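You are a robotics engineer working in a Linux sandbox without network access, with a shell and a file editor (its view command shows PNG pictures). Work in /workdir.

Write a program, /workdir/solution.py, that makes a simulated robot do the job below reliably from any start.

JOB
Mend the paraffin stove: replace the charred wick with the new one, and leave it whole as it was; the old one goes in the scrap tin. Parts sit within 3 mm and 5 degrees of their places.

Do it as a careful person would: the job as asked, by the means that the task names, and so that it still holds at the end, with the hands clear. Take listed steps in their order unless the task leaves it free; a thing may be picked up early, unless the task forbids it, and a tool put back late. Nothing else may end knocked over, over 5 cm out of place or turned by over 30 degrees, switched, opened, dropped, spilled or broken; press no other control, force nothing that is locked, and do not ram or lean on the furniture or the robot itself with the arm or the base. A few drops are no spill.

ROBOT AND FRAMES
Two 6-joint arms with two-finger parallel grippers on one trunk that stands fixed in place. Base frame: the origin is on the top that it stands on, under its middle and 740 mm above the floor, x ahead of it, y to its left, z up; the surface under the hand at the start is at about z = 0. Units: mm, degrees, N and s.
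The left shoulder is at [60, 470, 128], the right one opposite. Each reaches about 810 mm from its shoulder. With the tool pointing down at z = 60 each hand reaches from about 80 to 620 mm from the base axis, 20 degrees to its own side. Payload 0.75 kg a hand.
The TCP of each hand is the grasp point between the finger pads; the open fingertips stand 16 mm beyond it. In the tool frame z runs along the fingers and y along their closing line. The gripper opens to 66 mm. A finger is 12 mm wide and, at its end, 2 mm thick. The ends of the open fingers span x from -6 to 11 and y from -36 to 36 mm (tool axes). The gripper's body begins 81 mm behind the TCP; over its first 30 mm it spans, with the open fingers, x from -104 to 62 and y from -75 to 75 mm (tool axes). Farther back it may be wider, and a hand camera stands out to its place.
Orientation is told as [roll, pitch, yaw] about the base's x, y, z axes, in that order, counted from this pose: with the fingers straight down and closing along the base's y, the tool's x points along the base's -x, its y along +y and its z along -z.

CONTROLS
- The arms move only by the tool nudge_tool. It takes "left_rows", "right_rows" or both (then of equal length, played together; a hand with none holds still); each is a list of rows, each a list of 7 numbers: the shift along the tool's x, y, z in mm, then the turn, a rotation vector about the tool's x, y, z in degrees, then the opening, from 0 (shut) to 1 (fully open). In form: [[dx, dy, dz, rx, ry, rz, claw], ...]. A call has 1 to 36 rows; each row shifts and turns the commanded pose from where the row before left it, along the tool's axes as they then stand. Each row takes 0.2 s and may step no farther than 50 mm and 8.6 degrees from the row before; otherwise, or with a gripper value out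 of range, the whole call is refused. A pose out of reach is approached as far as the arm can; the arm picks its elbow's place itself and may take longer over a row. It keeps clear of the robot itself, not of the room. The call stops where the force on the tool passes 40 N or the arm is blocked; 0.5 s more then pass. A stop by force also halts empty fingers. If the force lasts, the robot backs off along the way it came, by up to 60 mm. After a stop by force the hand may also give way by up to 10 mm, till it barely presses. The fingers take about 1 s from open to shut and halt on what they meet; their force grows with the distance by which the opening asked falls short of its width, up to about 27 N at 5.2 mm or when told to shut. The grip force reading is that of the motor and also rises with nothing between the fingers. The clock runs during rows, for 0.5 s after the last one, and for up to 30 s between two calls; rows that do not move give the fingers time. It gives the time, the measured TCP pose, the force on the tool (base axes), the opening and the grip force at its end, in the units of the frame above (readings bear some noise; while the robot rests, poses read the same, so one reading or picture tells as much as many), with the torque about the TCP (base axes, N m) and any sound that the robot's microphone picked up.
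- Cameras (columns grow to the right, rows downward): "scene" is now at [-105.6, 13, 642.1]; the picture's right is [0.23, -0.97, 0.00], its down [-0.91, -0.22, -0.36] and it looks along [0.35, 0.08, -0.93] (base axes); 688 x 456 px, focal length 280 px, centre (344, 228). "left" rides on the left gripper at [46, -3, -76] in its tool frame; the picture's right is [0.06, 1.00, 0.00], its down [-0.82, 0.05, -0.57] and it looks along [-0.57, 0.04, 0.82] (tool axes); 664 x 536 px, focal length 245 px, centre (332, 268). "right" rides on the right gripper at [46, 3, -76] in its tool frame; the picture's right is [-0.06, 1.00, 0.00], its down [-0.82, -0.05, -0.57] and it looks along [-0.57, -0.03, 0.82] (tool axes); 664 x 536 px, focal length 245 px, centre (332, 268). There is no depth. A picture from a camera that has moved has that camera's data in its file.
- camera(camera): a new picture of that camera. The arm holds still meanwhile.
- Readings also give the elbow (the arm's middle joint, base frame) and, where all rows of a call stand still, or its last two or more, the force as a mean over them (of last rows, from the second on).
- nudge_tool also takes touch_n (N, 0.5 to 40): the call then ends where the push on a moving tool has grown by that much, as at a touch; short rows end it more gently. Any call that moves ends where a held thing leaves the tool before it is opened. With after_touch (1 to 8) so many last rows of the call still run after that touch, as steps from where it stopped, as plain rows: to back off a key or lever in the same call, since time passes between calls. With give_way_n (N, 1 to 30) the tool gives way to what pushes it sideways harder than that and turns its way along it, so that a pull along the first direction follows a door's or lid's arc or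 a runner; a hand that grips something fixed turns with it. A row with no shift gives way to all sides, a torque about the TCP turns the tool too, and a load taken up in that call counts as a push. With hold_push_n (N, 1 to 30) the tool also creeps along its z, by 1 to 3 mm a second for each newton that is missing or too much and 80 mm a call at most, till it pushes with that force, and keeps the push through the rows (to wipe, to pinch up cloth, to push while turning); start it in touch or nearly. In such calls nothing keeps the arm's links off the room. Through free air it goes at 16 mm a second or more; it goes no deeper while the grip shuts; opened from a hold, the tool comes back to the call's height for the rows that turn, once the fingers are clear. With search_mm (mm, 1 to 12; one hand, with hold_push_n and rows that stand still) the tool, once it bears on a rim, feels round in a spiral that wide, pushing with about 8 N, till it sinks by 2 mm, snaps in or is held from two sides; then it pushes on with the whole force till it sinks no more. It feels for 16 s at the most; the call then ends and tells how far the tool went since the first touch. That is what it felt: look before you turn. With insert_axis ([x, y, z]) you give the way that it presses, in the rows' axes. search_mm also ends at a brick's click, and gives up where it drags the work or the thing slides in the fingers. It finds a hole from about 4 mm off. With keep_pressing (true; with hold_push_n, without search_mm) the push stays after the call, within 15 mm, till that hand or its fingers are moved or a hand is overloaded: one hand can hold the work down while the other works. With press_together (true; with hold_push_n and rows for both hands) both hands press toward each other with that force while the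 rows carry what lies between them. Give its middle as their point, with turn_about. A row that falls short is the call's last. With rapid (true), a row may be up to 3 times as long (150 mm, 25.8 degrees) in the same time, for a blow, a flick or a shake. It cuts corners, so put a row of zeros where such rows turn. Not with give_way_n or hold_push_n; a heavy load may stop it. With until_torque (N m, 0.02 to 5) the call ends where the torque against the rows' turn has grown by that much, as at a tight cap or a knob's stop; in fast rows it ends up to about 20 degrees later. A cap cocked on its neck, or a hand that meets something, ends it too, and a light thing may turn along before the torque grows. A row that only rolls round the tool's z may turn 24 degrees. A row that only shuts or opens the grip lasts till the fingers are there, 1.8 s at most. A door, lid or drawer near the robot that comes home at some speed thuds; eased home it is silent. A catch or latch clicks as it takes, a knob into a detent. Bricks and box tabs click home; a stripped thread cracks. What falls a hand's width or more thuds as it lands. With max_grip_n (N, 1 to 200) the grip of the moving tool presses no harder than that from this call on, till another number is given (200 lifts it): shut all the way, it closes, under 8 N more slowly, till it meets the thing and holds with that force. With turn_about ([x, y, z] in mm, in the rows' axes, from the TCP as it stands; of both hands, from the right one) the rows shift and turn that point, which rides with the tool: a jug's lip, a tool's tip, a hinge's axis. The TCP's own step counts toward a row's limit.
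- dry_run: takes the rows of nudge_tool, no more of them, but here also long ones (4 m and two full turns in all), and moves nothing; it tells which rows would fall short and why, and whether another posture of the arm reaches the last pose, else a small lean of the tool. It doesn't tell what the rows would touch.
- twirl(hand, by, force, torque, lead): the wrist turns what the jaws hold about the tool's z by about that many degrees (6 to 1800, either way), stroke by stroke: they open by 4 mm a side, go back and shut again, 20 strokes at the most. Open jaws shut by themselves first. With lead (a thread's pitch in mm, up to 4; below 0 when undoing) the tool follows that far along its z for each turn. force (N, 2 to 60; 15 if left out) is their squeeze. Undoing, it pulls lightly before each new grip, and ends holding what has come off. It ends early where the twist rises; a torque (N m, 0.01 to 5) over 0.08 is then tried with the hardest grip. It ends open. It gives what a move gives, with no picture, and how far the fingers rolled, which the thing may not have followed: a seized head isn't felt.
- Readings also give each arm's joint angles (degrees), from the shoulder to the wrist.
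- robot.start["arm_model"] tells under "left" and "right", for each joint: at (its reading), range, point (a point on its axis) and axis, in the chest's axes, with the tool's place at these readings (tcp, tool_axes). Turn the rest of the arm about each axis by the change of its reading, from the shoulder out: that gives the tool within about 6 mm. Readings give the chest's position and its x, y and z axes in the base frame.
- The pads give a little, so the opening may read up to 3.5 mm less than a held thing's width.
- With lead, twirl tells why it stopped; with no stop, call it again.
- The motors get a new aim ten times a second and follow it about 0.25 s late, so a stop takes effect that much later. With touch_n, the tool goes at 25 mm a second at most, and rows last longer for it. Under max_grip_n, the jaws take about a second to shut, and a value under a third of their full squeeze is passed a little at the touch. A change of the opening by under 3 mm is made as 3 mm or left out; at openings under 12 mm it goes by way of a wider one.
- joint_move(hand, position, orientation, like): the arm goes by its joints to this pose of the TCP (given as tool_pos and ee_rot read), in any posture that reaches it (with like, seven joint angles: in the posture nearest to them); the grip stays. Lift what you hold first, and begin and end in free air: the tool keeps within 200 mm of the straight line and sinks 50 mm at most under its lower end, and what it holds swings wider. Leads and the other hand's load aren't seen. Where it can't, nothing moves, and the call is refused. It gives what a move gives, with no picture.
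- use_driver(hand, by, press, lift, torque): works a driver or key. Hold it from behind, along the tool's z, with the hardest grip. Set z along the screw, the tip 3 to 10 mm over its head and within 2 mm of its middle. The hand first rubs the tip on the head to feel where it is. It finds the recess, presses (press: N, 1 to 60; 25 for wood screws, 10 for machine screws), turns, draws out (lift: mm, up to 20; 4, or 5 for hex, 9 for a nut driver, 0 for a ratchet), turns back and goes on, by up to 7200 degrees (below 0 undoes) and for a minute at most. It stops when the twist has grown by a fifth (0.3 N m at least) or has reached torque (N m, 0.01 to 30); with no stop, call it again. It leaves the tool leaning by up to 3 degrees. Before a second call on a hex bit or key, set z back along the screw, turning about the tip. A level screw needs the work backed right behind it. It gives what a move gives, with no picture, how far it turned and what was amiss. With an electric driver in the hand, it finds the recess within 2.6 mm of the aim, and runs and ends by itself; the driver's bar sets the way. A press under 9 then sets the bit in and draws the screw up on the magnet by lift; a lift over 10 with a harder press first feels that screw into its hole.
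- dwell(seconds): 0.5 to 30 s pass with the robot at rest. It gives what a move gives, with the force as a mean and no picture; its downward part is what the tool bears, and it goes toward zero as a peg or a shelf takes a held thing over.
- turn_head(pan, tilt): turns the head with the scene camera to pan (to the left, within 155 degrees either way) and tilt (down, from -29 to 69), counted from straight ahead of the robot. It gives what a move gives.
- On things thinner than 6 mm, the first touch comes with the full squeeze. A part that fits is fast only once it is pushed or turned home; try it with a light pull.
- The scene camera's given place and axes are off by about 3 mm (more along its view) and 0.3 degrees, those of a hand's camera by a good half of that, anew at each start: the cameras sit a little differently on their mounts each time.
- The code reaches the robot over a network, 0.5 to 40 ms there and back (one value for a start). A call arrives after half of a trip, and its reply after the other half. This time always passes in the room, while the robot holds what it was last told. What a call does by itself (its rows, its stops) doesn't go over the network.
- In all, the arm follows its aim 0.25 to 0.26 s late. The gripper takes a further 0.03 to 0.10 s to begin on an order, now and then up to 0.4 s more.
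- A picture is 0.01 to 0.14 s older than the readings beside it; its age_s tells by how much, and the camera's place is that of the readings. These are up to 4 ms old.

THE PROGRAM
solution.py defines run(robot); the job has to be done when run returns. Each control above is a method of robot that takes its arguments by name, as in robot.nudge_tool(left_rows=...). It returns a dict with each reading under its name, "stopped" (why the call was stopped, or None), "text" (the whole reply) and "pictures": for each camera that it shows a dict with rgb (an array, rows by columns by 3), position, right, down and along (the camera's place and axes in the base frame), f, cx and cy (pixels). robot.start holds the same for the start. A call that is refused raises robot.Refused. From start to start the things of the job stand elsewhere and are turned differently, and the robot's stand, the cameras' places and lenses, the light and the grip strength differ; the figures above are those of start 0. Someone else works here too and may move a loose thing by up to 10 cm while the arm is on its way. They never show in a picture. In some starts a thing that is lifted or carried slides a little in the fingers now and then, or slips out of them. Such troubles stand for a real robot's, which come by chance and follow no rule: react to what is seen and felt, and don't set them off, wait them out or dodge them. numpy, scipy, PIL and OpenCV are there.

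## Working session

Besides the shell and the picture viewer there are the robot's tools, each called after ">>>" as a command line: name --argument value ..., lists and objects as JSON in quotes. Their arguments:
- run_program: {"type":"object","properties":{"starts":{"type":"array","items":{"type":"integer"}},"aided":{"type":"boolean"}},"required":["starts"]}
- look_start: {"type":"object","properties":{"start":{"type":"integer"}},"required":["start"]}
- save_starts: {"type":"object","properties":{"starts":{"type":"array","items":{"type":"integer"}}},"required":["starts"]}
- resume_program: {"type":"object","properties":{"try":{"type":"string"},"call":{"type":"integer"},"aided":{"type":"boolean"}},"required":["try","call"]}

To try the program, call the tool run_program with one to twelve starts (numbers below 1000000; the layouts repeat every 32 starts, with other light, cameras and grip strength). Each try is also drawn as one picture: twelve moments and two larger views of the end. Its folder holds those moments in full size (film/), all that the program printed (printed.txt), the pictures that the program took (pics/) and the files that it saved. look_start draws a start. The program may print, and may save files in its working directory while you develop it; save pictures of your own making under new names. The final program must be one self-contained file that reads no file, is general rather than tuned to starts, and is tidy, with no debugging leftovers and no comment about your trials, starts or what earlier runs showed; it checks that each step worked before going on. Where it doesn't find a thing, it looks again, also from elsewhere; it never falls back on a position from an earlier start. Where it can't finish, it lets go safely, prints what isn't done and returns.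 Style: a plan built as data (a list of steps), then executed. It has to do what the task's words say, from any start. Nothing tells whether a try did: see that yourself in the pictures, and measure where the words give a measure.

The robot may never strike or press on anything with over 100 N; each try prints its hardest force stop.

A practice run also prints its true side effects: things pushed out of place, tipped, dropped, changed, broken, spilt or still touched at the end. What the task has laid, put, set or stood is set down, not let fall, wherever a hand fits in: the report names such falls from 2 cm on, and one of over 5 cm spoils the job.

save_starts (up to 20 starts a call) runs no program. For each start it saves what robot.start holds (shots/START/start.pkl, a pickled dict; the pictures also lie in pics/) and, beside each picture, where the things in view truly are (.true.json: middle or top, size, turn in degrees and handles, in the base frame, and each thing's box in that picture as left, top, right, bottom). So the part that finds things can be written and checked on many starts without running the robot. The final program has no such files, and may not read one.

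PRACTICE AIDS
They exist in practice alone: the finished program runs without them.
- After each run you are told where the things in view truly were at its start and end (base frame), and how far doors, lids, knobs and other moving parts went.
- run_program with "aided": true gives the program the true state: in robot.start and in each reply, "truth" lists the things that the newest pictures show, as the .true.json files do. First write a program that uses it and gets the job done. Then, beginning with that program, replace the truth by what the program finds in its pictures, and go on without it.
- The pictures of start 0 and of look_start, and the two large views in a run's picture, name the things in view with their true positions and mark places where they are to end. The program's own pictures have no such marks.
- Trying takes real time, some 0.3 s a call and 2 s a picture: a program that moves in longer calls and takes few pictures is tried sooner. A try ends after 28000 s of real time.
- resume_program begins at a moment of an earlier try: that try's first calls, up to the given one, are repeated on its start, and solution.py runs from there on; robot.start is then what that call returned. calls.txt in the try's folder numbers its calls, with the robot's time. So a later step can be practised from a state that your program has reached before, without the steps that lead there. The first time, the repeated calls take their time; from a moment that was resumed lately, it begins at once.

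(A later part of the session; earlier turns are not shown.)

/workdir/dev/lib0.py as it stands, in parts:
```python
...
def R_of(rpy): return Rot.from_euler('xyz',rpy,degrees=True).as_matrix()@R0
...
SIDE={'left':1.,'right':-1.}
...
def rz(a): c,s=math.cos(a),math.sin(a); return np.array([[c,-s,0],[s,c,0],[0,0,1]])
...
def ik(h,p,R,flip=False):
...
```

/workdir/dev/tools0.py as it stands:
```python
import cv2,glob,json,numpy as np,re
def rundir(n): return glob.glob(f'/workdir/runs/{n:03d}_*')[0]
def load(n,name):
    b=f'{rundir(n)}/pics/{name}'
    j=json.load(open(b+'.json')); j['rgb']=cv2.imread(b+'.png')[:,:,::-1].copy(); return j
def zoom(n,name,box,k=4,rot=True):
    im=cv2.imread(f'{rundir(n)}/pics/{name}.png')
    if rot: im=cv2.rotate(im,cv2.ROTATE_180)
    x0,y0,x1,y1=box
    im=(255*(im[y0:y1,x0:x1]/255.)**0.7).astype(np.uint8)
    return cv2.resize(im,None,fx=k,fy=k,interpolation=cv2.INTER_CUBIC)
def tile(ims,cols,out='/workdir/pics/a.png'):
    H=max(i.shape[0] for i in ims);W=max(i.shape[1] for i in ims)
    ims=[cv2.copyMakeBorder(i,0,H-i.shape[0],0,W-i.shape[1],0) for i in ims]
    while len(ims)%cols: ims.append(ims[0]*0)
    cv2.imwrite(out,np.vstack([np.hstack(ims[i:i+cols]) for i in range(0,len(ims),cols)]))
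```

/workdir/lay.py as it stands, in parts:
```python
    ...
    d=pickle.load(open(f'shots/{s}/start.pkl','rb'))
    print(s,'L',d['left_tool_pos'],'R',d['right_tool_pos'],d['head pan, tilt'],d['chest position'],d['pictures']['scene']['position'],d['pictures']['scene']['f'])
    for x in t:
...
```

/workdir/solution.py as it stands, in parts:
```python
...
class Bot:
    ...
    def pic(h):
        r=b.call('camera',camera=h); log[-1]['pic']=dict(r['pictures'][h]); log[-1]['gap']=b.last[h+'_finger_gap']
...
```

```bash
cd /workdir && ls runs/007_start1 && python3 - <<'E'
import sys; sys.path.insert(0,'/workdir/dev')
from lib0 import *
from tools0 import *
import os
np.set_printoptions(precision=2,suppress=True,linewidth=200)
f=[f for f in glob.glob('/workdir/runs/007_start1/**/log.pkl',recursive=True)+glob.glob('/workdir/log.pkl')][0]
L=pickle.load(open(f,'rb'))
q0=None
for l in L:
    if l['tag']=='gap': print(l['gap']); continue
    if l['tag']=='': q0=l['qc']; print(l['h'],q0)
    if l['h']=='right' and l['tag']=='sweep': continue
    qm=ik(l['h'],l['p'],R_of(l['rot']))
    print(l['tag'][:2],'%5.2f'%(l['qc']-q0)[0],(qm-q0)*[1,-1,1,1,1,1],np.round(l['p']-l['pc'],1),l['F'])
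E
```

```text
calls.txt
film
film.png
log.pkl
pics
printed.txt
solution.py
left [ 75.32 -64.31 131.12  -0.    53.19   0.  ]
  0.00 [ 0.66  0.25 -0.03 -0.99  0.79  0.52] [-0.1  2.3 -1.2] [-1.1, 0.5, 5.3]
66.1
50.0
32.9
16.9
0.0
left [ 75.32 -23.55 103.15  -0.    75.41  -0.  ]
  0.00 [ 0.41  0.32  1.31 -0.7  -0.49  0.12] [-0.5  2.3 -6.2] [-1.6, 4.9, -7.1]
sw  0.00 [ 0.41  0.08  1.08 -0.69 -0.2   0.11] [-0.4  2.  -6.4] [-1.4, 6.0, -7.3]
sw  0.25 [ 0.64  0.1   1.09 -0.79 -0.08  0.35] [ 1.3  0.7 -5.8] [0.1, 1.5, -4.1]
sw  0.50 [ 0.89  0.06  1.1  -0.46  0.57  0.67] [ 1.   0.6 -6.4] [-0.5, 3.4, -4.4]
sw  0.75 [ 1.55  0.11  1.07 -0.46  0.74  1.37] [ 0.1 -1.2 -5.5] [0.6, -2.9, -0.8]
sw  1.00 [ 1.67  0.01  1.01 -0.11  0.99  1.68] [ 0.8 -2.8 -5.4] [0.6, -6.5, 2.9]
sw  1.25 [1.83 0.58 1.46 0.03 1.01 1.79] [ 1.5 -1.9 -4.7] [2.1, -7.5, 5.0]
sw  1.50 [1.96 0.63 1.53 0.59 1.47 1.6 ] [ 1.2 -2.3 -4.8] [1.8, -7.2, 3.7]
sw  1.75 [2.1  1.01 1.96 1.08 1.5  1.81] [ 1.  -2.3 -5. ] [1.1, -7.2, 4.4]
sw  2.00 [2.58 1.28 2.13 1.1  1.88 2.26] [ 0.5 -2.1 -4.5] [1.4, -6.9, 2.9]
sw  2.00 [2.63 1.22 2.06 1.09 1.99 2.31] [ 0.3 -2.1 -4.5] [1.6, -6.3, 3.4]
sw  1.75 [2.53 1.28 2.12 1.06 1.89 2.13] [-1.7 -0.4 -5.2] [-0.5, -2.4, 3.7]
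sw  1.50 [2.04 1.23 2.11 0.95 1.47 1.87] [-1.1  0.3 -5.4] [-0.5, 1.1, -2.0]
sw  1.25 [1.87 1.01 2.02 0.86 1.55 1.65] [-2.4  1.6 -6.8] [-2.0, 5.9, -4.5]
sw  1.00 [1.62 0.96 1.89 0.48 1.25 1.4 ] [-2.1  2.3 -6.4] [-1.4, 4.1, -5.4]
sw  0.75 [1.55 0.87 1.83 0.06 0.73 1.25] [-2.5  2.2 -6.4] [-1.1, 4.8, -3.7]
sw  0.50 [0.9  0.43 1.28 0.06 0.85 0.56] [-1.3  2.5 -6. ] [-2.3, 5.1, -4.6]
sw  0.25 [ 0.96  0.45  1.31 -0.57  0.34  0.95] [-1.8  2.9 -6. ] [-0.6, 4.8, -2.6]
sw  0.00 [ 0.55 -0.13  0.74 -0.61  0.33  0.58] [-1.5  2.  -6.1] [-2.0, 6.1, -5.8]
sw -0.25 [ 0.61 -0.15  0.7  -1.07 -0.14  0.58] [-2.6  2.2 -5.9] [-1.8, 3.8, -3.3]
sw -0.50 [ 0.1  -0.5   0.37 -1.08 -0.17 -0.07] [-2.1  2.5 -6.2] [-1.7, 5.7, -5.4]
sw -0.75 [ 0.01 -0.55  0.37 -1.31 -0.63 -0.17] [-3.2  2.7 -6.5] [-2.3, 5.5, -5.8]
sw -1.00 [-0.4  -1.07 -0.33 -1.66 -0.56 -0.63] [-1.8  2.2 -5.4] [-1.8, 5.3, -6.2]
sw -1.25 [-0.65 -1.21 -0.47 -1.83 -1.09 -1.07] [-2.   1.8 -5.2] [-0.6, 1.9, -1.4]
sw -1.50 [-1.15 -1.37 -0.55 -1.82 -1.19 -1.52] [-1.8  3.1 -6. ] [-2.0, 6.8, -5.4]
sw -1.75 [-1.32 -1.5  -0.57 -2.4  -1.62 -1.41] [-1.3  3.5 -6.6] [-2.4, 6.8, -4.9]
sw -2.00 [-1.34 -1.96 -1.06 -2.72 -1.61 -1.52] [-2.2  2.8 -6.6] [-1.8, 6.5, -5.1]
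sw -2.00 [-1.36 -1.98 -1.08 -2.71 -1.61 -1.53] [-2.1  2.7 -6.6] [-2.2, 6.8, -5.7]
sw -1.75 [-1.33 -1.96 -1.09 -2.62 -1.58 -1.53] [ 0.1  1.4 -5.8] [-0.3, 3.3, -5.1]
sw -1.50 [-1.02 -1.95 -1.1  -2.59 -1.53 -1.17] [ 1.1 -0.3 -5. ] [1.8, -2.2, 0.4]
sw -1.25 [-0.91 -2.04 -1.2  -2.11 -1.3  -1.04] [ 1.6 -2.1 -4.7] [2.8, -6.8, 2.7]
sw -1.00 [-0.25 -1.59 -0.69 -2.1  -1.33 -0.44] [ 0.  -2.3 -4.8] [1.8, -7.4, 3.6]
sw -0.75 [-0.25 -1.58 -0.73 -1.48 -0.68 -0.63] [ 0.2 -2.3 -4.9] [0.6, -7.2, 3.5]
sw -0.50 [-0.02 -1.23 -0.58 -1.42 -0.57 -0.35] [ 1.  -2.4 -3.4] [2.9, -7.7, 4.3]
sw -0.25 [-0.04 -1.16 -0.55 -0.98 -0.01 -0.32] [ 1.9 -2.2 -3.4] [2.4, -7.5, 4.5]
sw  0.00 [ 0.72 -0.78 -0.02 -1.03  0.04  0.48] [ 0.1 -2.3 -4.2] [2.4, -8.5, 4.8]
st  0.50 [ 0.95 -0.37  0.35 -0.59  0.49  0.76] [ 1.9 -2.5 -3.7] [2.2, -6.5, 4.1]
st  0.00 [ 0.4  -0.44  0.3  -0.53  0.56  0.15] [-0.7  1.  -5.2] [-0.4, 1.9, -2.5]
st  1.00 [ 1.5  -0.03  0.88 -0.21  0.89  1.45] [ 2.2 -3.2 -4.6] [1.5, -7.9, 3.6]
st  0.00 [ 0.58 -0.15  0.73 -0.6   0.62  0.33] [-1.9  2.8 -6.5] [-1.0, 4.3, -2.5]
st  2.00 [2.34 1.37 1.85 0.92 2.17 1.99] [ 2.2 -1.2 -2.6] [2.1, -7.3, 3.9]
st  0.00 [ 0.52 -0.16  0.51 -0.57  0.84  0.27] [-1.7  3.  -5.4] [-1.6, 6.2, -5.4]
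st -0.50 [-0.19 -0.77 -0.17 -1.06  0.29 -0.34] [-0.5  2.4 -4.8] [-0.5, 5.3, -3.7]
st  0.00 [ 0.53 -0.72 -0.05 -1.1   0.13  0.42] [ 1.2 -1.6 -3.8] [1.9, -7.4, 4.6]
st -1.00 [-0.62 -1.   -0.23 -1.34 -0.49 -0.74] [-1.8  2.9 -5.8] [-1.5, 6.3, -5.7]
st  0.00 [ 0.26 -0.74  0.11 -0.99 -0.25  0.15] [ 2.5 -2.2 -4.4] [2.1, -6.7, 2.6]
st -2.00 [-1.43 -1.96 -1.06 -2.57 -1.71 -1.63] [-2.1  2.5 -6.5] [-1.2, 6.2, -4.8]
st  0.00 [ 0.36 -0.82 -0.26 -1.11  0.04 -0.01] [ 2.4 -2.4 -2.8] [2.1, -7.9, 5.1]
left [ 75.32 -48.51 112.49  -0.    86.02   0.  ]
  0.00 [ 2.16 -0.42  0.08 -1.49 -0.47  1.66] [-1.1 -3.2 -1. ] [0.2, -3.5, 4.1]
right [ 78.06 -44.51 125.66  -0.    38.85   0.  ]
  0.00 [ 0.25  0.6   0.16 -1.37  0.94  0.8 ] [ 0.9 -4.2 -1. ] [-0.9, -0.5, 3.8]
66.1
50.0
32.9
16.9
0.0
right [78.06 -5.39 86.05 -0.   74.35  0.  ]
  0.00 [ 0.09  0.14  1.17 -0.68 -0.43 -0.14] [ 1.2 -2.1 -6.1] [-1.8, -7.9, -5.9]
st  0.50 [ 0.8  -0.89  0.2  -0.48  0.52  0.73] [ 2.   4.4 -7.9] [1.9, 11.3, 3.7]
st  0.00 [ 0.76 -0.91  0.19 -0.9   0.51  0.61] [-2.3  1.1 -8.5] [0.1, 1.6, 0.0]
st  1.00 [ 1.41 -0.36  0.8  -0.28  0.85  1.42] [ 2.3  4.6 -8.1] [1.7, 10.9, 3.1]
st  0.00 [ 0.65 -0.27  0.7  -0.79  0.34  0.58] [-2.4 -1.5 -7. ] [-2.0, -6.7, -4.3]
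st  2.00 [2.29 0.77 2.05 0.81 1.68 2.08] [ 2.7  4.1 -8.5] [1.5, 10.2, 3.7]
st  0.00 [ 0.6  -0.28  0.35 -0.83  0.78  0.45] [-2.  -2.1 -5.4] [-2.2, -7.2, -3.8]
st -0.50 [-0.05 -0.39  0.25 -0.95 -0.25 -0.37] [-2.3 -2.4 -4.6] [-2.4, -6.3, -2.5]
st  0.00 [ 0.38 -0.39  0.34 -1.07 -0.03  0.14] [ 0.9  0.3 -5. ] [0.8, 4.8, 3.7]
st -1.00 [-0.42 -1.09 -0.28 -1.77 -0.43 -0.38] [-2.3 -2.7 -6.2] [-2.3, -8.0, -5.1]
st  0.00 [ 0.2  -1.04  0.21 -0.95 -0.26 -0.15] [ 2.4  2.9 -8.5] [1.7, 9.2, 2.7]
st -2.00 [-1.61 -1.69 -0.94 -2.45 -1.66 -1.66] [-2.4 -3.9 -5.3] [-2.1, -7.5, -4.8]
st  0.00 [ 0.07 -0.86  0.49 -0.94 -0.55 -0.17] [ 3.2  2.5 -8.6] [2.2, 11.1, 3.9]
right [ 78.06 -31.35 104.34  -0.    77.01   0.  ]
  0.00 [ 1.21 -0.58  0.37 -1.11 -0.54  0.92] [-1.6  3.5 -4.4] [-0.6, 5.4, 3.3]
```

```bash
cd /workdir && python3 - <<'E'
import sys; sys.path.insert(0,'/workdir/dev')
from lib0 import *
from tools0 import *
L=pickle.load(open('runs/007_start1/log.pkl','rb'))
ims=[]
for l in L:
    if l['tag']=='gap' and l['gap'] in (66.1,32.9,0.0):
        im=(255*(l['pic']['rgb'][:,:,::-1]/255.)**.6).astype(np.uint8).copy()
        for x in range(0,664,50): cv2.line(im,(x,0),(x,8),(0,255,255)); cv2.putText(im,str(x),(x,20),0,.35,(0,255,255))
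        for y in range(0,536,50): cv2.line(im,(0,y),(8,y),(0,255,255)); cv2.putText(im,str(y),(10,y+4),0,.35,(0,255,255))
        ims.append(im)
        p=l['pic']; R=R_of(l['rot']); print(l['h'],R.T@(p['position']-l['p']),(R.T@np.c_[p['right'],p['down'],p['along']]).round(4).T.tolist())
tile(ims,3)
E
```

```text
left [ 46.87346881  -2.29848676 -77.07901712] [[0.0625, 0.9981, -0.0012], [-0.8169, 0.0505, -0.5747], [-0.5733, 0.0369, 0.8184]]
left [ 46.82545277  -2.28441582 -77.30115405] [[0.0618, 0.9981, -0.0008], [-0.817, 0.0501, -0.5744], [-0.5733, 0.0362, 0.8186]]
left [ 46.81484273  -2.48771159 -77.30130524] [[0.0621, 0.9981, -0.0021], [-0.8168, 0.0496, -0.5747], [-0.5735, 0.0374, 0.8184]]
right [ 47.11194232   3.7590116  -76.14449897] [[-0.06, 0.9982, -0.0019], [-0.8163, -0.0502, -0.5754], [-0.5745, -0.0331, 0.8179]]
right [ 47.49513982   3.76473736 -76.22373939] [[-0.0596, 0.9982, -0.0017], [-0.8169, -0.0497, -0.5747], [-0.5737, -0.0329, 0.8184]]
right [ 47.51333824   3.90704042 -76.04681272] [[-0.0598, 0.9982, -0.0018], [-0.8166, -0.05, -0.5751], [-0.5742, -0.0329, 0.8181]]
```

View /workdir/pics/a.png

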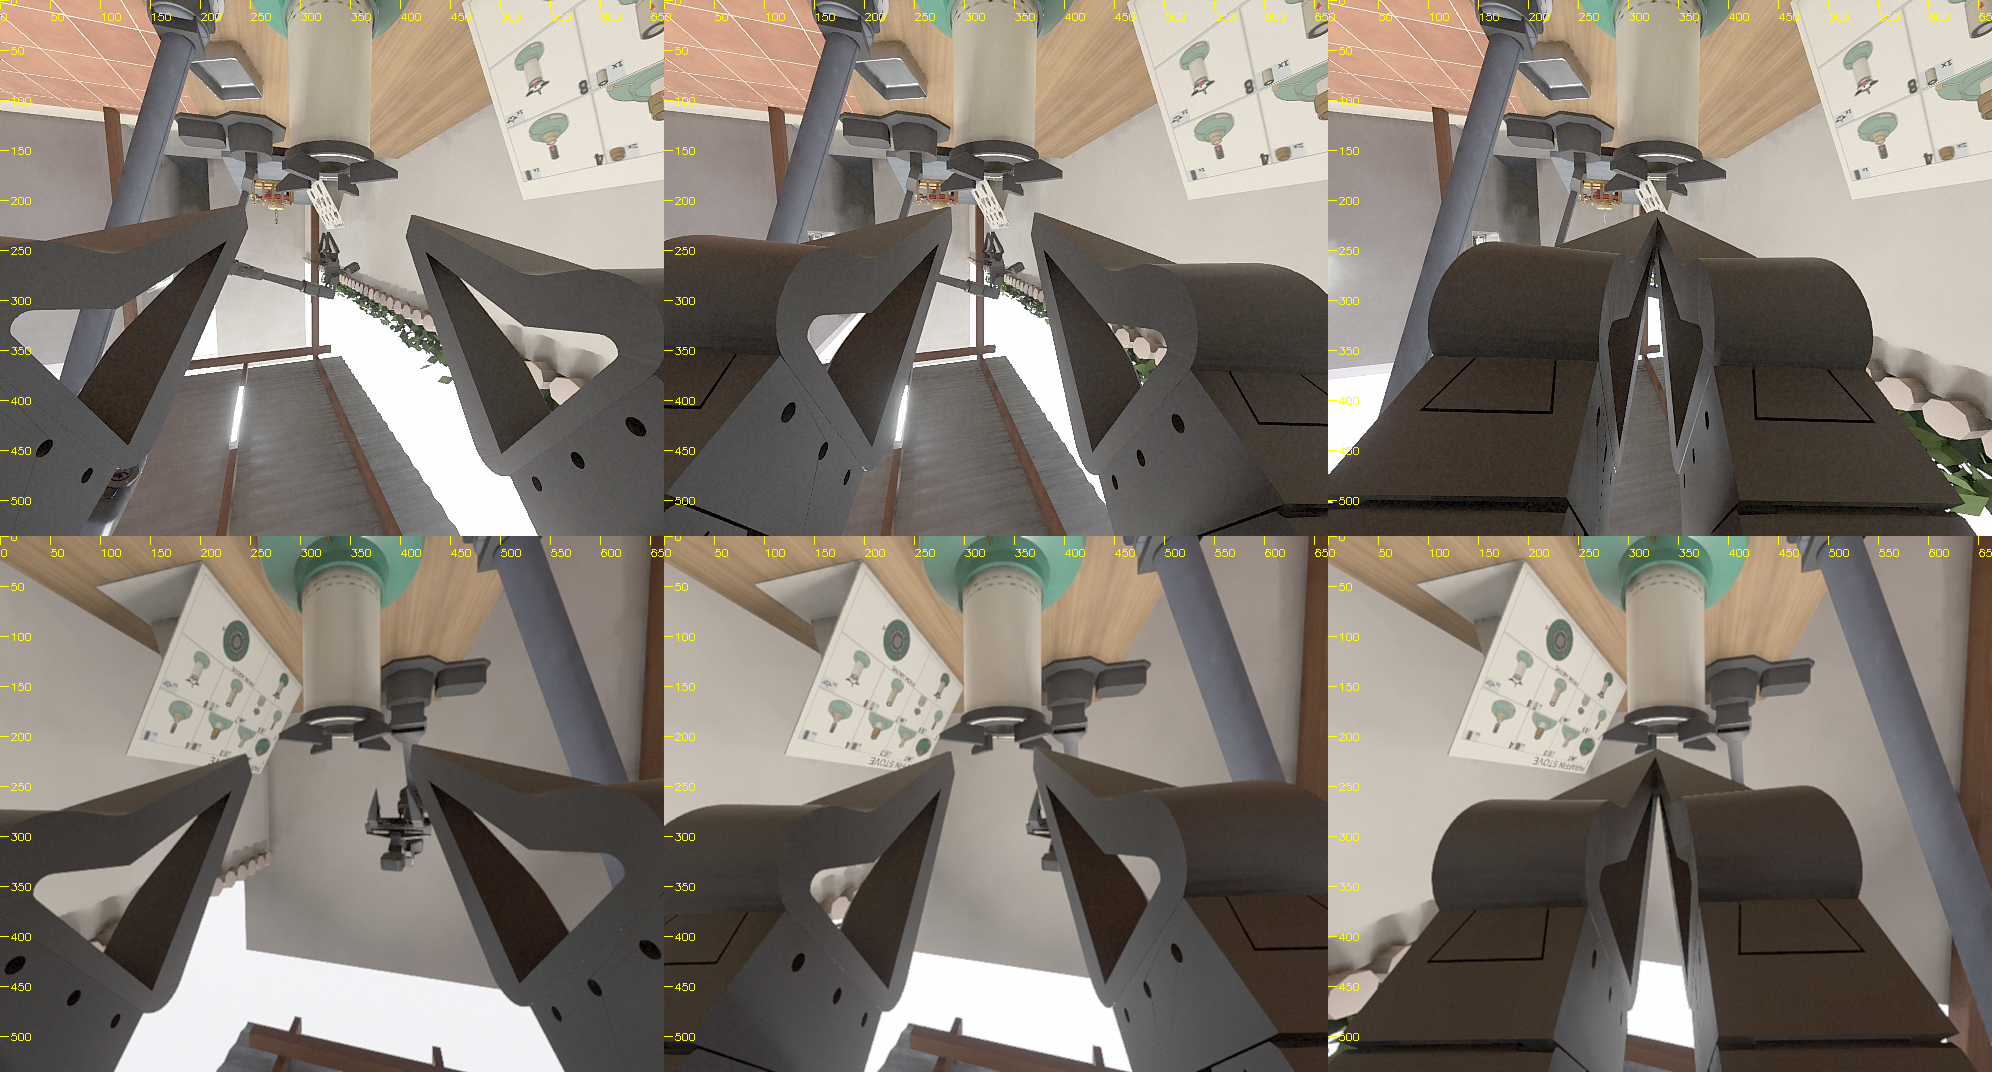

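```bash
cd /workdir && cat > dev/vis0.py <<'E'
import cv2
from scipy.ndimage import map_coordinates
def pose(p=(0,0,0),R=np.eye(3)):
    T=np.eye(4); T[:3,:3]=R; T[:3,3]=p; return T
def inv(T): return pose(-T[:3,:3].T@T[:3,3],T[:3,:3].T)
def apply(T,P): return np.asarray(P,float)@T[:3,:3].T+T[:3,3]
def twist(x): return pose(x[3:],Rot.from_rotvec(x[:3]).as_matrix())
def untwist(T): return np.r_[Rot.from_matrix(T[:3,:3]).as_rotvec(),T[:3,3]]
class Shape:
    def __init__(s,corners,lines=(),blocks=()):
        c=np.array(corners,float); s.v=c[:,:2].copy(); s.kind=c[:,2].astype(int); s.lines=lines; s.blocks=blocks
    def outline(s,eye,f,step=5.):
        """rows: i, j, t, phi ; tangents"""
        v=s.v; d=np.diff(v,axis=0); n=np.c_[d[:,1],-d[:,0]]/np.linalg.norm(d,axis=1)[:,None]
        rho,az=math.hypot(eye[0],eye[1]),math.atan2(eye[1],eye[0]); out=[]
        for i,(r,z) in enumerate(v):
            if r<=0 or s.kind[i]<0: continue
            near=max(30.,math.hypot(rho-.5*r,eye[2]-z))
            k=int(np.clip(2*math.pi*r*f/near/step,16,200)); ph=(np.arange(k)+.5)*2*math.pi/k
            fa=[n[j%len(n),0]*(rho*np.cos(ph)-r)+n[j%len(n),1]*(eye[2]-z)>0 for j in (i-1,i)]
            ph=ph[fa[0]|fa[1] if s.kind[i] else fa[0]^fa[1]]+az
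            out.append(np.c_[np.full((len(ph),2),i),0*ph,ph,-np.sin(ph),np.cos(ph),0*ph])
        for i in range(len(d)):
            if n[i,0]<.05 or (s.kind[i]<0 and s.kind[i+1]<0): continue
            c=(v[i,0]-n[i,1]/n[i,0]*(eye[2]-v[i,1]))/max(rho,1e-6)
            if abs(c)>=1: continue
            L=np.linalg.norm(d[i])
            for ph in (az-math.acos(c),az+math.acos(c)):
                tg=np.array([d[i,0]*math.cos(ph),d[i,0]*math.sin(ph),d[i,1]])/L
                ray=np.array([v[i,0]*math.cos(ph),v[i,0]*math.sin(ph),v[i,1]])+tg*L/2-eye
                k=max(1,int(np.linalg.norm(np.cross(tg,ray))*L*f/(ray@ray)/step)); t=(np.arange(k)+.5)/k
                out.append(np.c_[np.full(k,i),np.full(k,i+1),t,np.full(k,ph),np.tile(tg,(k,1))])
        a=np.vstack(out); return a[:,:4],a[:,4:]
    def points(s,a):
        rz_=s.v[a[:,0].astype(int)]*(1-a[:,2:3])+s.v[a[:,1].astype(int)]*a[:,2:3]
        return np.c_[rz_[:,0]*np.cos(a[:,3]),rz_[:,0]*np.sin(a[:,3]),rz_[:,1]]
    def hides(s,P,eye):
        D=eye-P; L=np.linalg.norm(D,axis=1)[:,None]; D=D/L
        r0,z0=s.v[:-1].T; dr,dz=np.diff(s.v,axis=0).T; dz=np.where(np.abs(dz)<1e-3,1e-3,dz)
        u0=(P[:,2:3]-z0)/dz; u1=D[:,2:3]/dz; ra=r0+dr*u0; rb=dr*u1
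        A=(D[:,:2]**2).sum(1)[:,None]-rb**2; B=(P[:,:2]*D[:,:2]).sum(1)[:,None]-ra*rb; C=(P[:,:2]**2).sum(1)[:,None]-ra**2
        disc=B*B-A*C; root=np.sqrt(np.maximum(disc,0)); hit=np.zeros(len(P),bool)
        for sg in (-1,1):
            t=(-B+sg*root)/np.where(A==0,1e-12,A); u=u0+u1*t
            hit|=((disc>0)&(t>1.5)&(t<L)&(u>=0)&(u<=1)).any(1)
        for H in s.blocks:
            num=-(P@H[:,:3].T+H[:,3]); den=D@H[:,:3].T; t=num/np.where(den==0,1e-12,den)
            lo=np.maximum(np.where(den<0,t,-np.inf).max(1),1.5); hi=np.where(den>=0,t,np.inf).min(1)
            hit|=lo<hi
        return hit
FINGER=np.array([[10,0,16.5],[0,0,15],[10,2,16.5],[20,4,-33],[20,27,-33],[-20,5,-58],[-20,30,-58]],float)
PALM=np.array([[20,4,-33],[20,50,-33],[27,5,-45],[27,50,-45],[-30,5,-85],[-30,50,-85],[5,5,-75],[5,50,-75]],float)
class View:
    def __init__(s,pic,tool=None,gap=None):
        s.rgb=pic['rgb']; s.f=pic['f']; s.c=np.array([pic['cx'],pic['cy']])-.5
        s.T=pose(pic['position'],Rot.from_matrix(np.c_[pic['right'],pic['down'],pic['along']]).as_matrix())
        im=cv2.GaussianBlur(s.rgb.astype(np.float32),(0,0),.8); s.im=im
        s.gx=cv2.Sobel(im,-1,1,0,ksize=1)/2; s.gy=cv2.Sobel(im,-1,0,1,ksize=1)/2
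        s.level=np.sqrt(cv2.GaussianBlur(im.mean(2),(0,0),2.)+15)/10
        s.free=np.ones(im.shape[:2],np.uint8); s.free[:3]=s.free[-3:]=0; s.free[:,:3]=s.free[:,-3:]=0
        if tool is not None:
            s.mount=inv(tool)@s.T; m=np.zeros_like(s.free)
            for sg in (-1,1):
                for part in (FINGER,PALM):
                    uv=s.project(apply(inv(s.mount),(part+[0,gap/2,0])*[1,sg,1]))
                    cv2.fillConvexPoly(m,cv2.convexHull(np.round(uv).astype(np.int32)),1)
            s.free[cv2.dilate(m,np.ones((13,13),np.uint8))>0]=0
    def project(s,P): return s.f*P[:,:2]/np.maximum(P[:,2:3],1.)+s.c
    def is_free(s,uv):
        i=np.round(uv).astype(int); h,w=s.free.shape
        return s.free[np.clip(i[...,1],0,h-1),np.clip(i[...,0],0,w-1)]>0
    def strength(s,uv,n):
        x,y=uv[...,0].astype(np.float32),uv[...,1].astype(np.float32)
        gx,gy,lv=(cv2.remap(a,x,y,cv2.INTER_LINEAR) for a in (s.gx,s.gy,s.level))
        nx,ny=n[:,0,None,None],n[:,1,None,None]
        return (gx*nx+gy*ny)/lv[...,None],(gy*nx-gx*ny)/lv[...,None]
def marks(view,items,others=(),step=5.):
    """items: (shape, T cam<-shape). Returns visible outline points in the camera frame, tangents, and tags."""
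    Ps,Ts,tags=[],[],[]
    for k,(sh,T) in enumerate(items):
        eye=inv(T)[:3,3]; a,tg=sh.outline(eye,view.f,step); P=sh.points(a)
        for p,q,n1,n2 in sh.lines:
            if (eye-p)@n1>0 or (eye-p)@n2>0:
                m=max(1,int(np.linalg.norm(np.cross(q-p,p-eye))*view.f/((p-eye)@(p-eye))/step)); t=(np.arange(m)+.5)[:,None]/m
                P=np.vstack([P,p+(q-p)*t]); tg=np.vstack([tg,np.tile((q-p)/np.linalg.norm(q-p),(m,1))]); a=np.vstack([a,np.full((m,4),-1)])
        Ps.append(apply(T,P)); Ts.append(tg@T[:3,:3].T); tags.append(np.c_[np.full(len(a),k),a])
    P,tg,tags=np.vstack(Ps),np.vstack(Ts),np.vstack(tags)
    ok=(P[:,2]>15)&view.is_free(view.project(P)); P,tg,tags=P[ok],tg[ok],tags[ok]
    for sh,T in list(items)+list(others):
        Ti=inv(T); ok=~sh.hides(apply(Ti,P),Ti[:3,3]); P,tg,tags=P[ok],tg[ok],tags[ok]
    uv=view.project(P); d=view.project(P+.05*tg)-uv; d/=np.maximum(np.linalg.norm(d,axis=1),1e-9)[:,None]
    return P,uv,np.c_[-d[:,1],d[:,0]],tags
def edges(view,uv,n,reach):
    """nearest strong edge along n: offset, strength"""
    off=np.arange(-reach-1,reach+1.01,.5); t=np.c_[n[:,1],-n[:,0]]
    g=sum(view.strength((uv+k*t)[:,None]+off[None,:,None]*n[:,None],n)[0] for k in (-1.5,0,1.5))/3
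    e=np.linalg.norm(g,axis=2)
    peak=(e[:,2:-2]>=e[:,1:-3])&(e[:,2:-2]>e[:,3:-1])
    sc=peak*(e[:,2:-2]/(e[:,2:-2]+8))*np.exp(-.5*(off[2:-2]/(.6*reach))**2)
    i=sc.argmax(1)+2; r=np.arange(len(e)); a,b,c=e[r,i-2],e[r,i],e[r,i+2]
    sub=np.clip((a-c)/(2*np.minimum(a-2*b+c,-1e-6)),-.5,.5)
    return off[i]+sub,np.where(sc.max(1)>0,b,0)
def jac(view,P,n):
    z=P[:,2]; g=np.c_[n[:,0]/z,n[:,1]/z,-(n*P[:,:2]).sum(1)/z**2]*view.f
    return np.c_[np.cross(P,g),g],g
def shifts(view,uv,n,reach,count=3):
    o=np.arange(-reach,reach+.1,1.5); G=np.stack(np.meshgrid(o,o),-1).reshape(-1,2)
    k=max(1,len(uv)//200); uv,n=uv[::k],n[::k]
    a,b=view.strength(uv[:,None]+G[None],n); e=np.maximum(np.linalg.norm(a,axis=2)-np.linalg.norm(b,axis=2),0)
    S=(e/(e+4)).mean(0).reshape(len(o),-1).astype(np.float32); S=cv2.GaussianBlur(S,(0,0),.8)
    top=np.flatnonzero((S>=cv2.dilate(S,np.ones((3,3)))).ravel()); top=top[np.argsort(-S.ravel()[top])][:count]
    return G[top]
def track(view,items,cov,others=(),reach=0,reaches=(8,6,4,3,2,2)):
    """finds the rigid motion X (camera frame) of the items"""
    W=np.linalg.inv(cov); starts=[np.eye(4)]
    if reach:
        P,uv,n,_=marks(view,items,others)
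        if len(P)>10:
            m=uv.mean(0); ray=lambda u:np.r_[(u-view.c)/view.f,1]
            for sft in shifts(view,uv,n,reach):
                a,b=ray(m),ray(m+sft); w=np.cross(a,b)/np.linalg.norm(a)/np.linalg.norm(b)
                starts.append(twist(np.r_[w,0,0,0]))
    best=None
    for X in starts:
        H=W; score=0; P=[]
        for rc in reaches:
            P,uv,n,_=marks(view,[(sh,X@T) for sh,T in items],others)
            if len(P)<10: score=0; break
            d,e=edges(view,uv,n,rc); J,_=jac(view,P,n); w0=e**2/(e**2+9); x=np.zeros(6); x0=untwist(X)
            for _ in range(5):
                w=w0/(1+((d-J@x)/(.25*rc))**2)**2/max(.8,.3*rc)**2
                H=J.T@(J*w[:,None])+W; x=np.linalg.solve(H,J.T@(w*d)-W@x0)
            X=twist(x)@X; score=float(np.mean(w0*np.exp(-.5*((d-J@x)/.7)**2)))
        x0=untwist(X); rank=score-.002*x0@W@x0
        if best is None or rank>best[0]: best=(rank,X,score,np.linalg.inv(H),len(P))
    return best[1:]
def overlay(view,items,others=(),k=2,box=None,rot=True):
    im=(255*(view.rgb[:,:,::-1]/255.)**.75).astype(np.uint8); im[view.free==0]=im[view.free==0]//2+np.uint8([50,0,0])
    P,uv,n,tags=marks(view,items,others)
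    im=cv2.resize(im,None,fx=k,fy=k,interpolation=cv2.INTER_CUBIC)
    if len(P):
        d,e=edges(view,uv,n,2)
        for u,dd,ee in zip(uv,d,e): cv2.circle(im,tuple(np.round(((u+.5)*k-.5)*8).astype(int)),8,(0,255,0) if abs(dd)<.8 and ee>2 else (0,0,255),-1,cv2.LINE_AA,3)
        if box is None: box=np.r_[np.maximum(uv.min(0)-25,0),uv.max(0)+25].astype(int)
    if box is not None: im=im[box[1]*k:box[3]*k,box[0]*k:box[2]*k]
    return cv2.rotate(im,cv2.ROTATE_180) if rot else im
def prism(section,half,turn):
    """edges and half spaces of a plate with this (r,z) section, turned about z"""
    from scipy.spatial import ConvexHull
    R=rz(math.radians(turn)); s=np.array(section,float); lines=[]; k=len(s)
    d=np.roll(s,-1,0)-s; n=np.c_[d[:,1],0*d[:,0],-d[:,0]]/np.linalg.norm(d,axis=1)[:,None]
    pts=[R@[r,y,z] for r,z in s for y in (-half,half)]
    for i in range(k):
        j=(i+1)%k
        for sg in (-1,1): lines.append((R@[s[i,0],sg*half,s[i,1]],R@[s[j,0],sg*half,s[j,1]],R@n[i],R@[0,sg,0]))
        lines.append((R@[s[i,0],-half,s[i,1]],R@[s[i,0],half,s[i,1]],R@n[i],R@n[i-1]))
    return lines,np.unique(ConvexHull(pts).equations.round(6),axis=0)
E
cat > dev/geo0.py <<'E'
TANK=Shape([(0,0,-1),(98,0,-1),(100,2,1),(100,38,0),(99,42,0),(95,45,0),(60,59,1),(55,72,1),(55,82,1),(51,82,1),(51,72,1),(19,72,1),(19,116,1),(0,116,-1)])
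DRUM=Shape([(45,0,-1),(49,0,1),(49,172,1),(45,172,1),(24,172,1),(24,170,-1),(45,170,-1),(45,0,-1)])
def support(half=4,sec=((29,12),(60,12),(85,24),(85,34),(29,34))):
    fins=[prism(sec,half,45+90*i) for i in range(4)]
    return Shape([(50.2,0,-1),(55,0,1),(55,12,1),(50.2,12,-1),(50.2,0,-1)],sum((f[0] for f in fins),[]),[f[1] for f in fins])
SUPPORT=support()
E
cat dev/lib0.py dev/vis0.py dev/geo0.py dev/tools0.py > dev/L.py
cat > dev/t1.py <<'E'
from L import *
import time
np.set_printoptions(precision=2,suppress=True,linewidth=200)
MOUNT={}
def hview(n,name,gap=66):
    p=load(n,name); v=View(p)
    h=name.split('_')[1]
    if h=='scene': return v
    sg=SIDE[h]; M=pose([47,-3*sg,-76.5],Rot.from_matrix(np.array([[.06*sg,.9981,-.0015],[-.8169,.05*sg,-.5747],[-.5735,.035*sg,.8184]]).T).as_matrix())
    return View(p,v.T@inv(M),gap)
if __name__=='__main__':
  S=pose([170,50,0]); ims=[]
  for f in sorted(glob.glob(rundir(5)+'/pics/*.png')):
    name=f.split('/')[-1][:-4]
    if name[:3]=='000' and 'scene' not in name: continue
    v=hview(5,name); Ti=inv(v.T)
    items=[(TANK,Ti@S),(DRUM,Ti@S@pose([0,0,72])),(SUPPORT,Ti@S@pose([0,0,232]))]
    t=time.time(); X,sc,C,n=track(v,items,np.diag([.06**2]*3+[10**2]*3),reach=40)
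    E=v.T@inv(X); print(name,round(sc,2),n,E[:3,3]-v.T[:3,3],np.degrees(untwist(E@Ti)[:3]),round(time.time()-t,2))
    if name[:3] in ('009','011','020','016','043','022'): ims.append(overlay(v,[(s,X@T) for s,T in items],box=(150,0,500,340)))
  tile(ims,3)
E
cd dev && python3 t1.py
```

```text
000_scene 0.79 376 [ 1.36  1.86 -1.18] [-0.01  0.15  0.12] 0.55
002_left 0.79 509 [ 0.47 -3.18 -0.51] [-1.02 -1.19 -1.43] 0.41/workdir/dev/L.py:135: RuntimeWarning: invalid value encountered in divide
  return (gx*nx+gy*ny)/lv[...,None],(gy*nx-gx*ny)/lv[...,None]
Traceback (most recent call last):
  File "/workdir/dev/t1.py", line 18, in <module>
    t=time.time(); X,sc,C,n=track(v,items,np.diag([.06**2]*3+[10**2]*3),reach=40)
                            ~~~~~^^^^^^^^^^^^^^^^^^^^^^^^^^^^^^^^^^^^^^^^^^^^^^^^
  File "/workdir/dev/L.py", line 186, in track
    P,uv,n,_=marks(view,[(sh,X@T) for sh,T in items],others)
             ~~~~~^^^^^^^^^^^^^^^^^^^^^^^^^^^^^^^^^^^^^^^^^^
  File "/workdir/dev/L.py", line 140, in marks
    eye=inv(T)[:3,3]; a,tg=sh.outline(eye,view.f,step); P=sh.points(a)
                           ~~~~~~~~~~^^^^^^^^^^^^^^^^^
  File "/workdir/dev/L.py", line 90, in outline
    k=max(1,int(np.linalg.norm(np.cross(tg,ray))*L*f/(ray@ray)/step)); t=(np.arange(k)+.5)/k
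            ~~~^^^^^^^^^^^^^^^^^^^^^^^^^^^^^^^^^^^^^^^^^^^^^^^^^^^^^
ValueError: cannot convert float NaN to integer
```

View /workdir/pics/a.png

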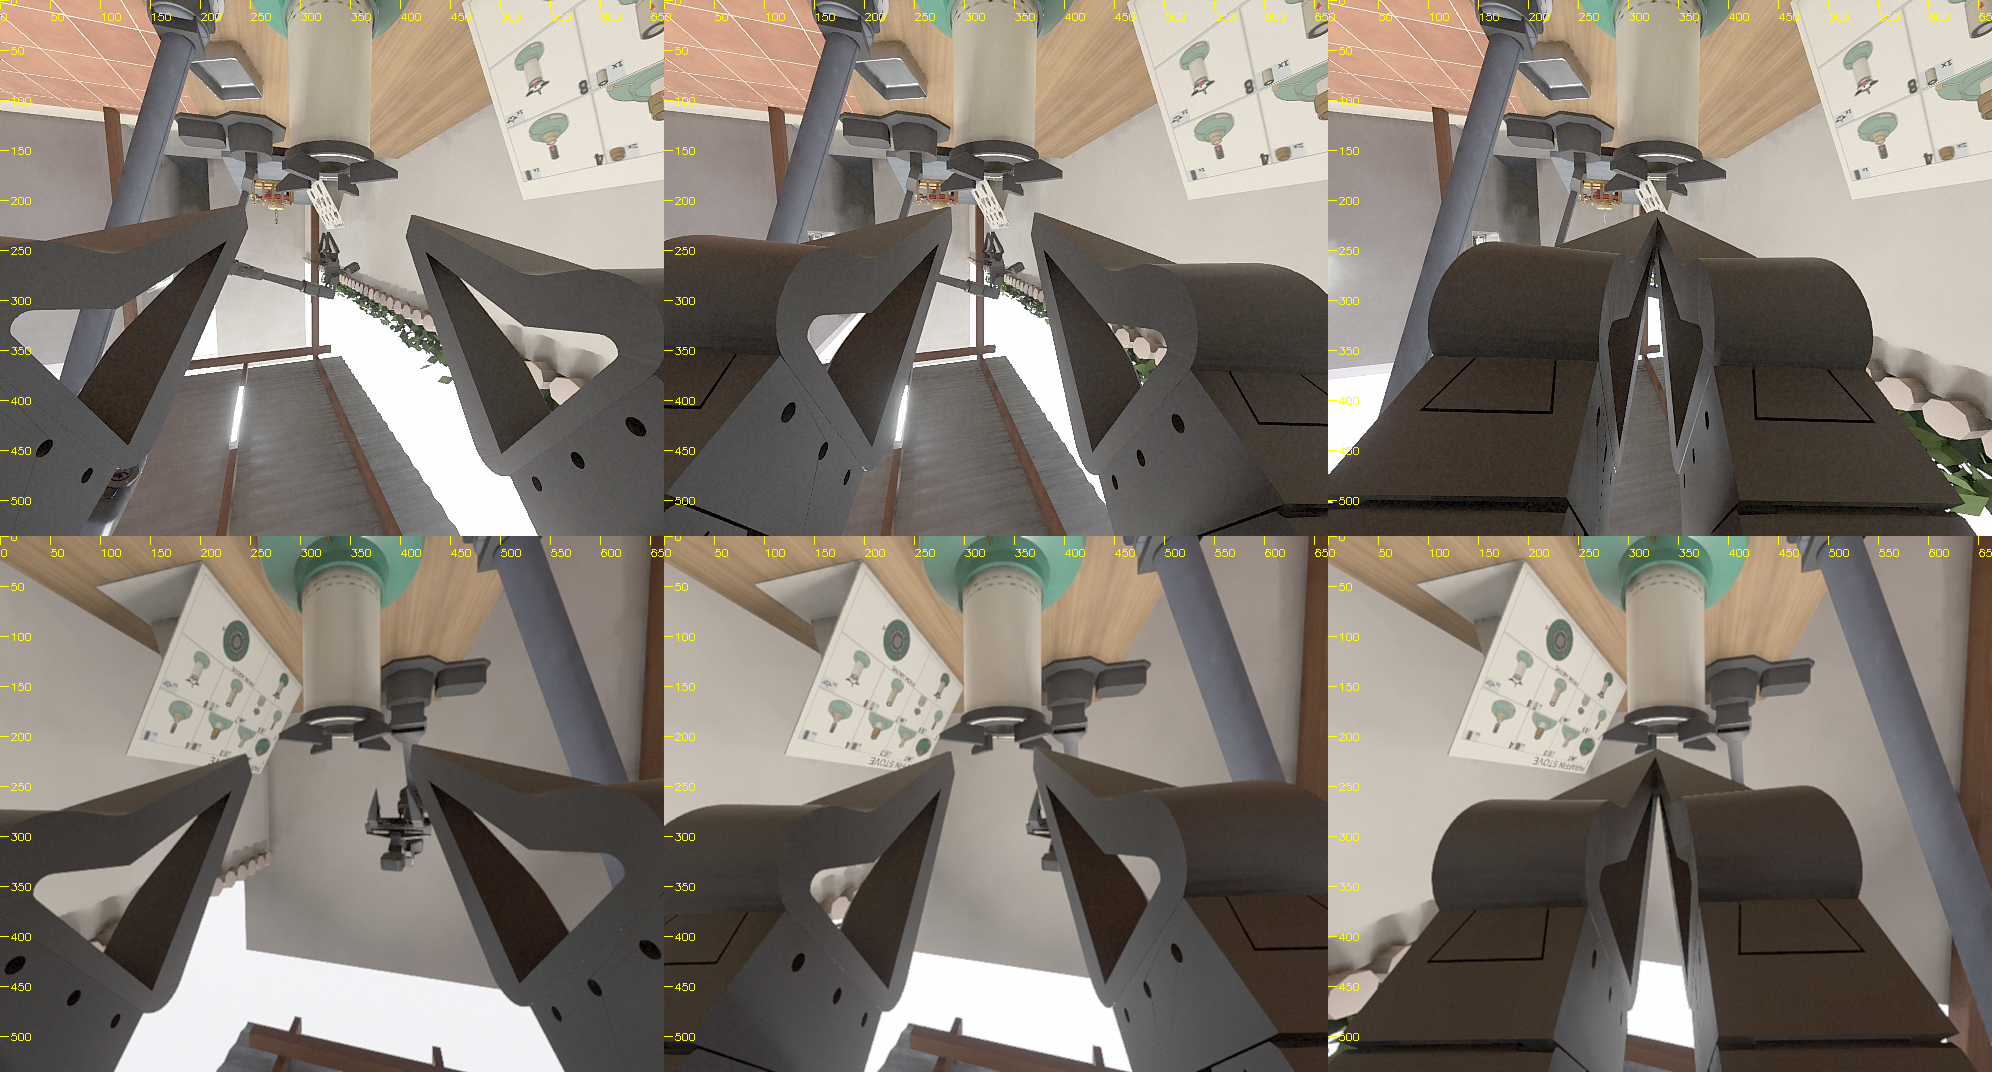

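```bash
cd /workdir && sed -i 's/cv2.remap(a,x,y,cv2.INTER_LINEAR) for a/cv2.remap(a,x,y,cv2.INTER_LINEAR,borderMode=cv2.BORDER_REFLECT) for a/' dev/vis0.py && cat dev/lib0.py dev/vis0.py dev/geo0.py dev/tools0.py > dev/L.py && cd dev && python3 t1.py
```

```text
000_scene 0.79 376 [ 1.36  1.86 -1.18] [-0.01  0.15  0.12] 0.45
002_left 0.79 509 [ 0.47 -3.18 -0.51] [-1.02 -1.19 -1.43] 0.36
004_left 0.67 500 [-1.73 -3.85  0.56] [-0.99 -1.64 -1.65] 0.36
007_left 0.48 456 [-0.14  4.11 -1.37] [-4.33 -0.5  -0.86] 0.36
009_left 0.46 554 [-1.42 -1.36 -0.73] [-3.18 -1.09 -0.43] 0.39
011_left 0.69 583 [-0.49 -4.91  3.7 ] [-0.87 -2.09 -1.77] 0.45
013_left 0.71 340 [-0.34 -3.47  5.36] [-1.07 -2.85 -1.56] 0.47
016_left 0.72 201 [-0.34 -2.48  6.17] [-0.96 -2.45 -1.92] 0.34
018_left 0.77 170 [-5.72 -4.47  7.21] [-1.24 -2.94 -3.35] 0.34
020_left 0.45 457 [-6.26 -5.24 -0.9 ] [-2.93 -1.62  0.18] 0.43
022_left 0.77 472 [ 0.79 -5.1   1.09] [-1.26 -2.16 -1.64] 0.47
025_left 0.69 375 [-0.27 -3.11  1.68] [-1.49 -2.09 -1.16] 0.5
027_right 0.63 363 [ 2.99 -9.4  -0.55] [-1.84 -0.96 -0.53] 0.43
030_right 0.56 429 [ 4.79 -2.52  2.03] [-3.18 -1.47 -0.03] 0.38
032_right 0.59 622 [ 7.83 -2.78  3.94] [-2.17 -1.14  0.95] 0.5
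034_right 0.61 325 [ 7.12 -3.27 -0.6 ] [-2.41 -1.37  1.01] 0.49
036_right 0.66 213 [12.57 -6.89 -0.67] [-3.14 -2.39 -2.33] 0.34
039_right 0.53 262 [ 0.26 -0.99 -1.32] [-1.45 -0.32 -1.07] 0.38
041_right 0.61 444 [ 4.36 -3.61 -1.73] [-1.89 -1.19  1.63] 0.44
043_right 0.55 459 [ 2.79 -0.95 -6.65] [-0.45 -0.92  0.99] 0.45
045_right 0.59 344 [ 9.52 -5.53 -1.27] [-1.86 -2.17 -3.96] 0.5
046_scene 0.79 376 [ 1.37  1.93 -1.17] [-0.02  0.15  0.11] 0.45
```

```bash
cd /workdir && cat > dev/ba.py <<'E'
from L import *
import scipy.sparse as sp, scipy.sparse.linalg as spl
def ba(obs,shapes,sig,reaches=(5,4,3,3,2,2,2,2),verbose=True):
    """obs: list of dict(view, items=[(shape,T cam<-shape)], cov, others). sig: {id(shape): Kx2 sigma}"""
    off={};n=6*len(obs); v0={}
    for s in shapes: off[id(s)]=n; n+=s.v.size; v0[id(s)]=s.v.copy()
    for o in obs: o.setdefault('X',np.eye(4))
    for rc in reaches:
        data=[]
        for k,o in enumerate(obs):
            its=[(s,o['X']@T) for s,T in o['items']]
            P,uv,nn,tags=marks(o['view'],its,o.get('others',()),step=3)
            if len(P)<5: continue
            d,e=edges(o['view'],uv,nn,rc); Jp,g=jac(o['view'],P,nn)
            J=np.zeros((len(P),n)); J[:,6*k:6*k+6]=Jp; r=np.arange(len(P))
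            for m,(s,T) in enumerate(its):
                if id(s) not in off: continue
                sel=(tags[:,0]==m)&(tags[:,1]>=0); t=tags[sel]; gb=g[sel]@T[:3,:3]
                gr=gb[:,0]*np.cos(t[:,4])+gb[:,1]*np.sin(t[:,4]); gz=gb[:,2]
                for col,w in ((1,1-t[:,3]),(2,t[:,3])):
                    i=off[id(s)]+2*t[:,col].astype(int)
                    np.add.at(J,(r[sel],i),gr*w); np.add.at(J,(r[sel],i+1),gz*w)
            data.append((sp.csr_matrix(J),d,e**2/(e**2+9)))
            o['res']=(d,e,tags)
        J=sp.vstack([x[0] for x in data]); d=np.concatenate([x[1] for x in data]); w0=np.concatenate([x[2] for x in data])
        W=np.zeros((n,n)); x0=np.zeros(n)
        for k,o in enumerate(obs): W[6*k:6*k+6,6*k:6*k+6]=np.linalg.inv(o['cov']); x0[6*k:6*k+6]=untwist(o['X'])
        for s in shapes:
            i=np.arange(s.v.size)+off[id(s)]; W[i,i]=1/np.ravel(sig[id(s)])**2; x0[i]=(s.v-v0[id(s)]).ravel()
        x=np.zeros(n)
        for _ in range(6):
            w=w0/(1+((d-J@x)/(.3*rc))**2)**2/max(.8,.3*rc)**2
            H=(J.T@sp.diags(w)@J).toarray()+W; x=np.linalg.solve(H,J.T@(w*d)-W@x0)
        for k,o in enumerate(obs): o['X']=twist(x[6*k:6*k+6])@o['X']
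        for s in shapes: s.v+=x[off[id(s)]:off[id(s)]+s.v.size].reshape(-1,2)
    sd=np.sqrt(np.diag(np.linalg.inv(H)))
    if verbose:
        print('score',np.mean(w0*np.exp(-.5*((d-J@x)/.7)**2)))
        for s in shapes:
            e=sd[off[id(s)]:off[id(s)]+s.v.size].reshape(-1,2)
            print(' '.join(f'({a:.2f}~{c:.1f},{b:.2f}~{d_:.1f},{k})' for (a,b),(c,d_),k in zip(s.v,e,s.kind)))
def cur(o): return [(s,o['X']@T) for s,T in o['items']]
E
cat > dev/t2.py <<'E'
from ba import *
from t1 import hview
np.set_printoptions(precision=2,suppress=True,linewidth=200)
S=pose([170,50,0]); obs=[]
for f in sorted(glob.glob(rundir(5)+'/pics/*.png')):
    name=f.split('/')[-1][:-4]
    if name[:3]=='000': continue
    v=hview(5,name); Ti=inv(v.T)
    items=[(TANK,Ti@S),(DRUM,Ti@S@pose([0,0,72])),(SUPPORT,Ti@S@pose([0,0,232]))]
    cov=np.diag([.03**2]*3+[6**2]*3)
    X,sc,C,n=track(v,items,cov,reach=30)
    obs.append(dict(view=v,items=items,cov=cov,X=X,name=name))
sig={id(s):np.where(s.kind[:,None]>=0,2.,.01)*np.ones((1,2)) for s in (TANK,DRUM,SUPPORT)}
sig[id(TANK)][2:4,0]=.2; sig[id(DRUM)][1:3]=.2; sig[id(DRUM)][1:5,1]=.02; sig[id(SUPPORT)][1,1]=.3
ba(obs,[TANK,DRUM,SUPPORT],sig)
ims=[]
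for o in obs:
    v=o['view']; E=v.T@inv(o['X']); print(o['name'],E[:3,3]-v.T[:3,3],np.degrees(untwist(E@inv(v.T))[:3]))
    if o['name'][:3] in ('009','011','020','016','043','007'): ims.append(overlay(v,cur(o),box=(170,0,490,300),k=2))
tile(ims,3)
E
cd dev && python3 t2.py
```

```text
score 0.7607933323947615
(0.00~0.0,0.00~0.0,-1) (98.00~0.0,0.00~0.0,-1) (99.79~0.1,-0.14~0.2,1) (100.08~0.1,38.41~0.4,0) (97.69~0.4,43.55~0.5,0) (95.74~0.7,45.31~0.4,0) (59.88~0.1,59.66~0.2,1) (55.77~0.1,71.65~0.2,1) (56.03~0.1,83.42~0.1,1) (49.29~0.1,79.62~0.3,1) (51.00~2.0,72.00~2.0,1) (19.00~2.0,72.00~2.0,1) (19.05~0.4,115.87~1.7,1) (0.00~0.0,116.00~0.0,-1)
(45.00~0.0,0.00~0.0,-1) (49.35~0.1,0.00~0.0,1) (49.31~0.0,172.00~0.0,1) (45.79~0.0,172.00~0.0,1) (25.84~0.0,172.00~0.0,1) (24.00~0.0,170.00~0.0,-1) (45.00~0.0,170.00~0.0,-1) (45.00~0.0,0.00~0.0,-1)
(50.20~0.0,0.00~0.0,-1) (54.89~0.0,0.14~0.0,1) (54.91~0.0,11.88~0.0,1) (50.20~0.0,12.00~0.0,-1) (50.20~0.0,0.00~0.0,-1)
002_left [ 0.18 -2.62 -0.37] [-1.06 -1.24 -1.43]
004_left [-1.51 -3.28  0.37] [-1.23 -1.57 -1.66]
007_left [ 2.45 -6.44  5.01] [-0.23  1.07 -1.61]
009_left [-1.48 -5.19  1.05] [-1.49 -1.4  -1.78]
011_left [-0.79 -4.88  3.56] [-0.93 -2.21 -1.72]
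013_left [ 0.06 -3.61  5.93] [-0.89 -2.71 -1.6 ]
016_left [-0.39 -2.59  6.65] [-0.8  -2.46 -1.9 ]
018_left [-6.8  -3.64  7.28] [-1.15 -2.76 -3.11]
020_left [ 1.98 -3.36  4.11] [-1.48 -2.56 -1.74]
022_left [ 0.38 -4.39  0.92] [-1.38 -2.21 -1.59]
025_left [-0.15 -3.63  1.44] [-1.48 -2.11 -1.19]
027_right [ 3.   -7.49 -1.04] [-1.96 -1.14 -0.4 ]
030_right [ 6.63 -5.33  1.44] [-2.29 -1.16  0.46]
032_right [ 7.74 -3.24  4.09] [-2.07 -1.14  0.8 ]
034_right [ 6.06 -3.42  0.26] [-2.6  -1.27  0.69]
036_right [14.01 -5.44 -1.71] [-2.76 -2.52 -2.22]
039_right [ 7.24 -4.18 -2.04] [-1.8  -1.44  0.75]
041_right [ 4.47 -2.82 -1.4 ] [-1.86 -1.23  1.63]
043_right [ 4.92 -3.39 -0.79] [-1.93 -1.14  1.39]
045_right [12.75 -4.52 -1.44] [-1.8  -2.37 -3.34]
046_scene [ 0.12  1.49 -0.99] [0.03 0.04 0.12]
```

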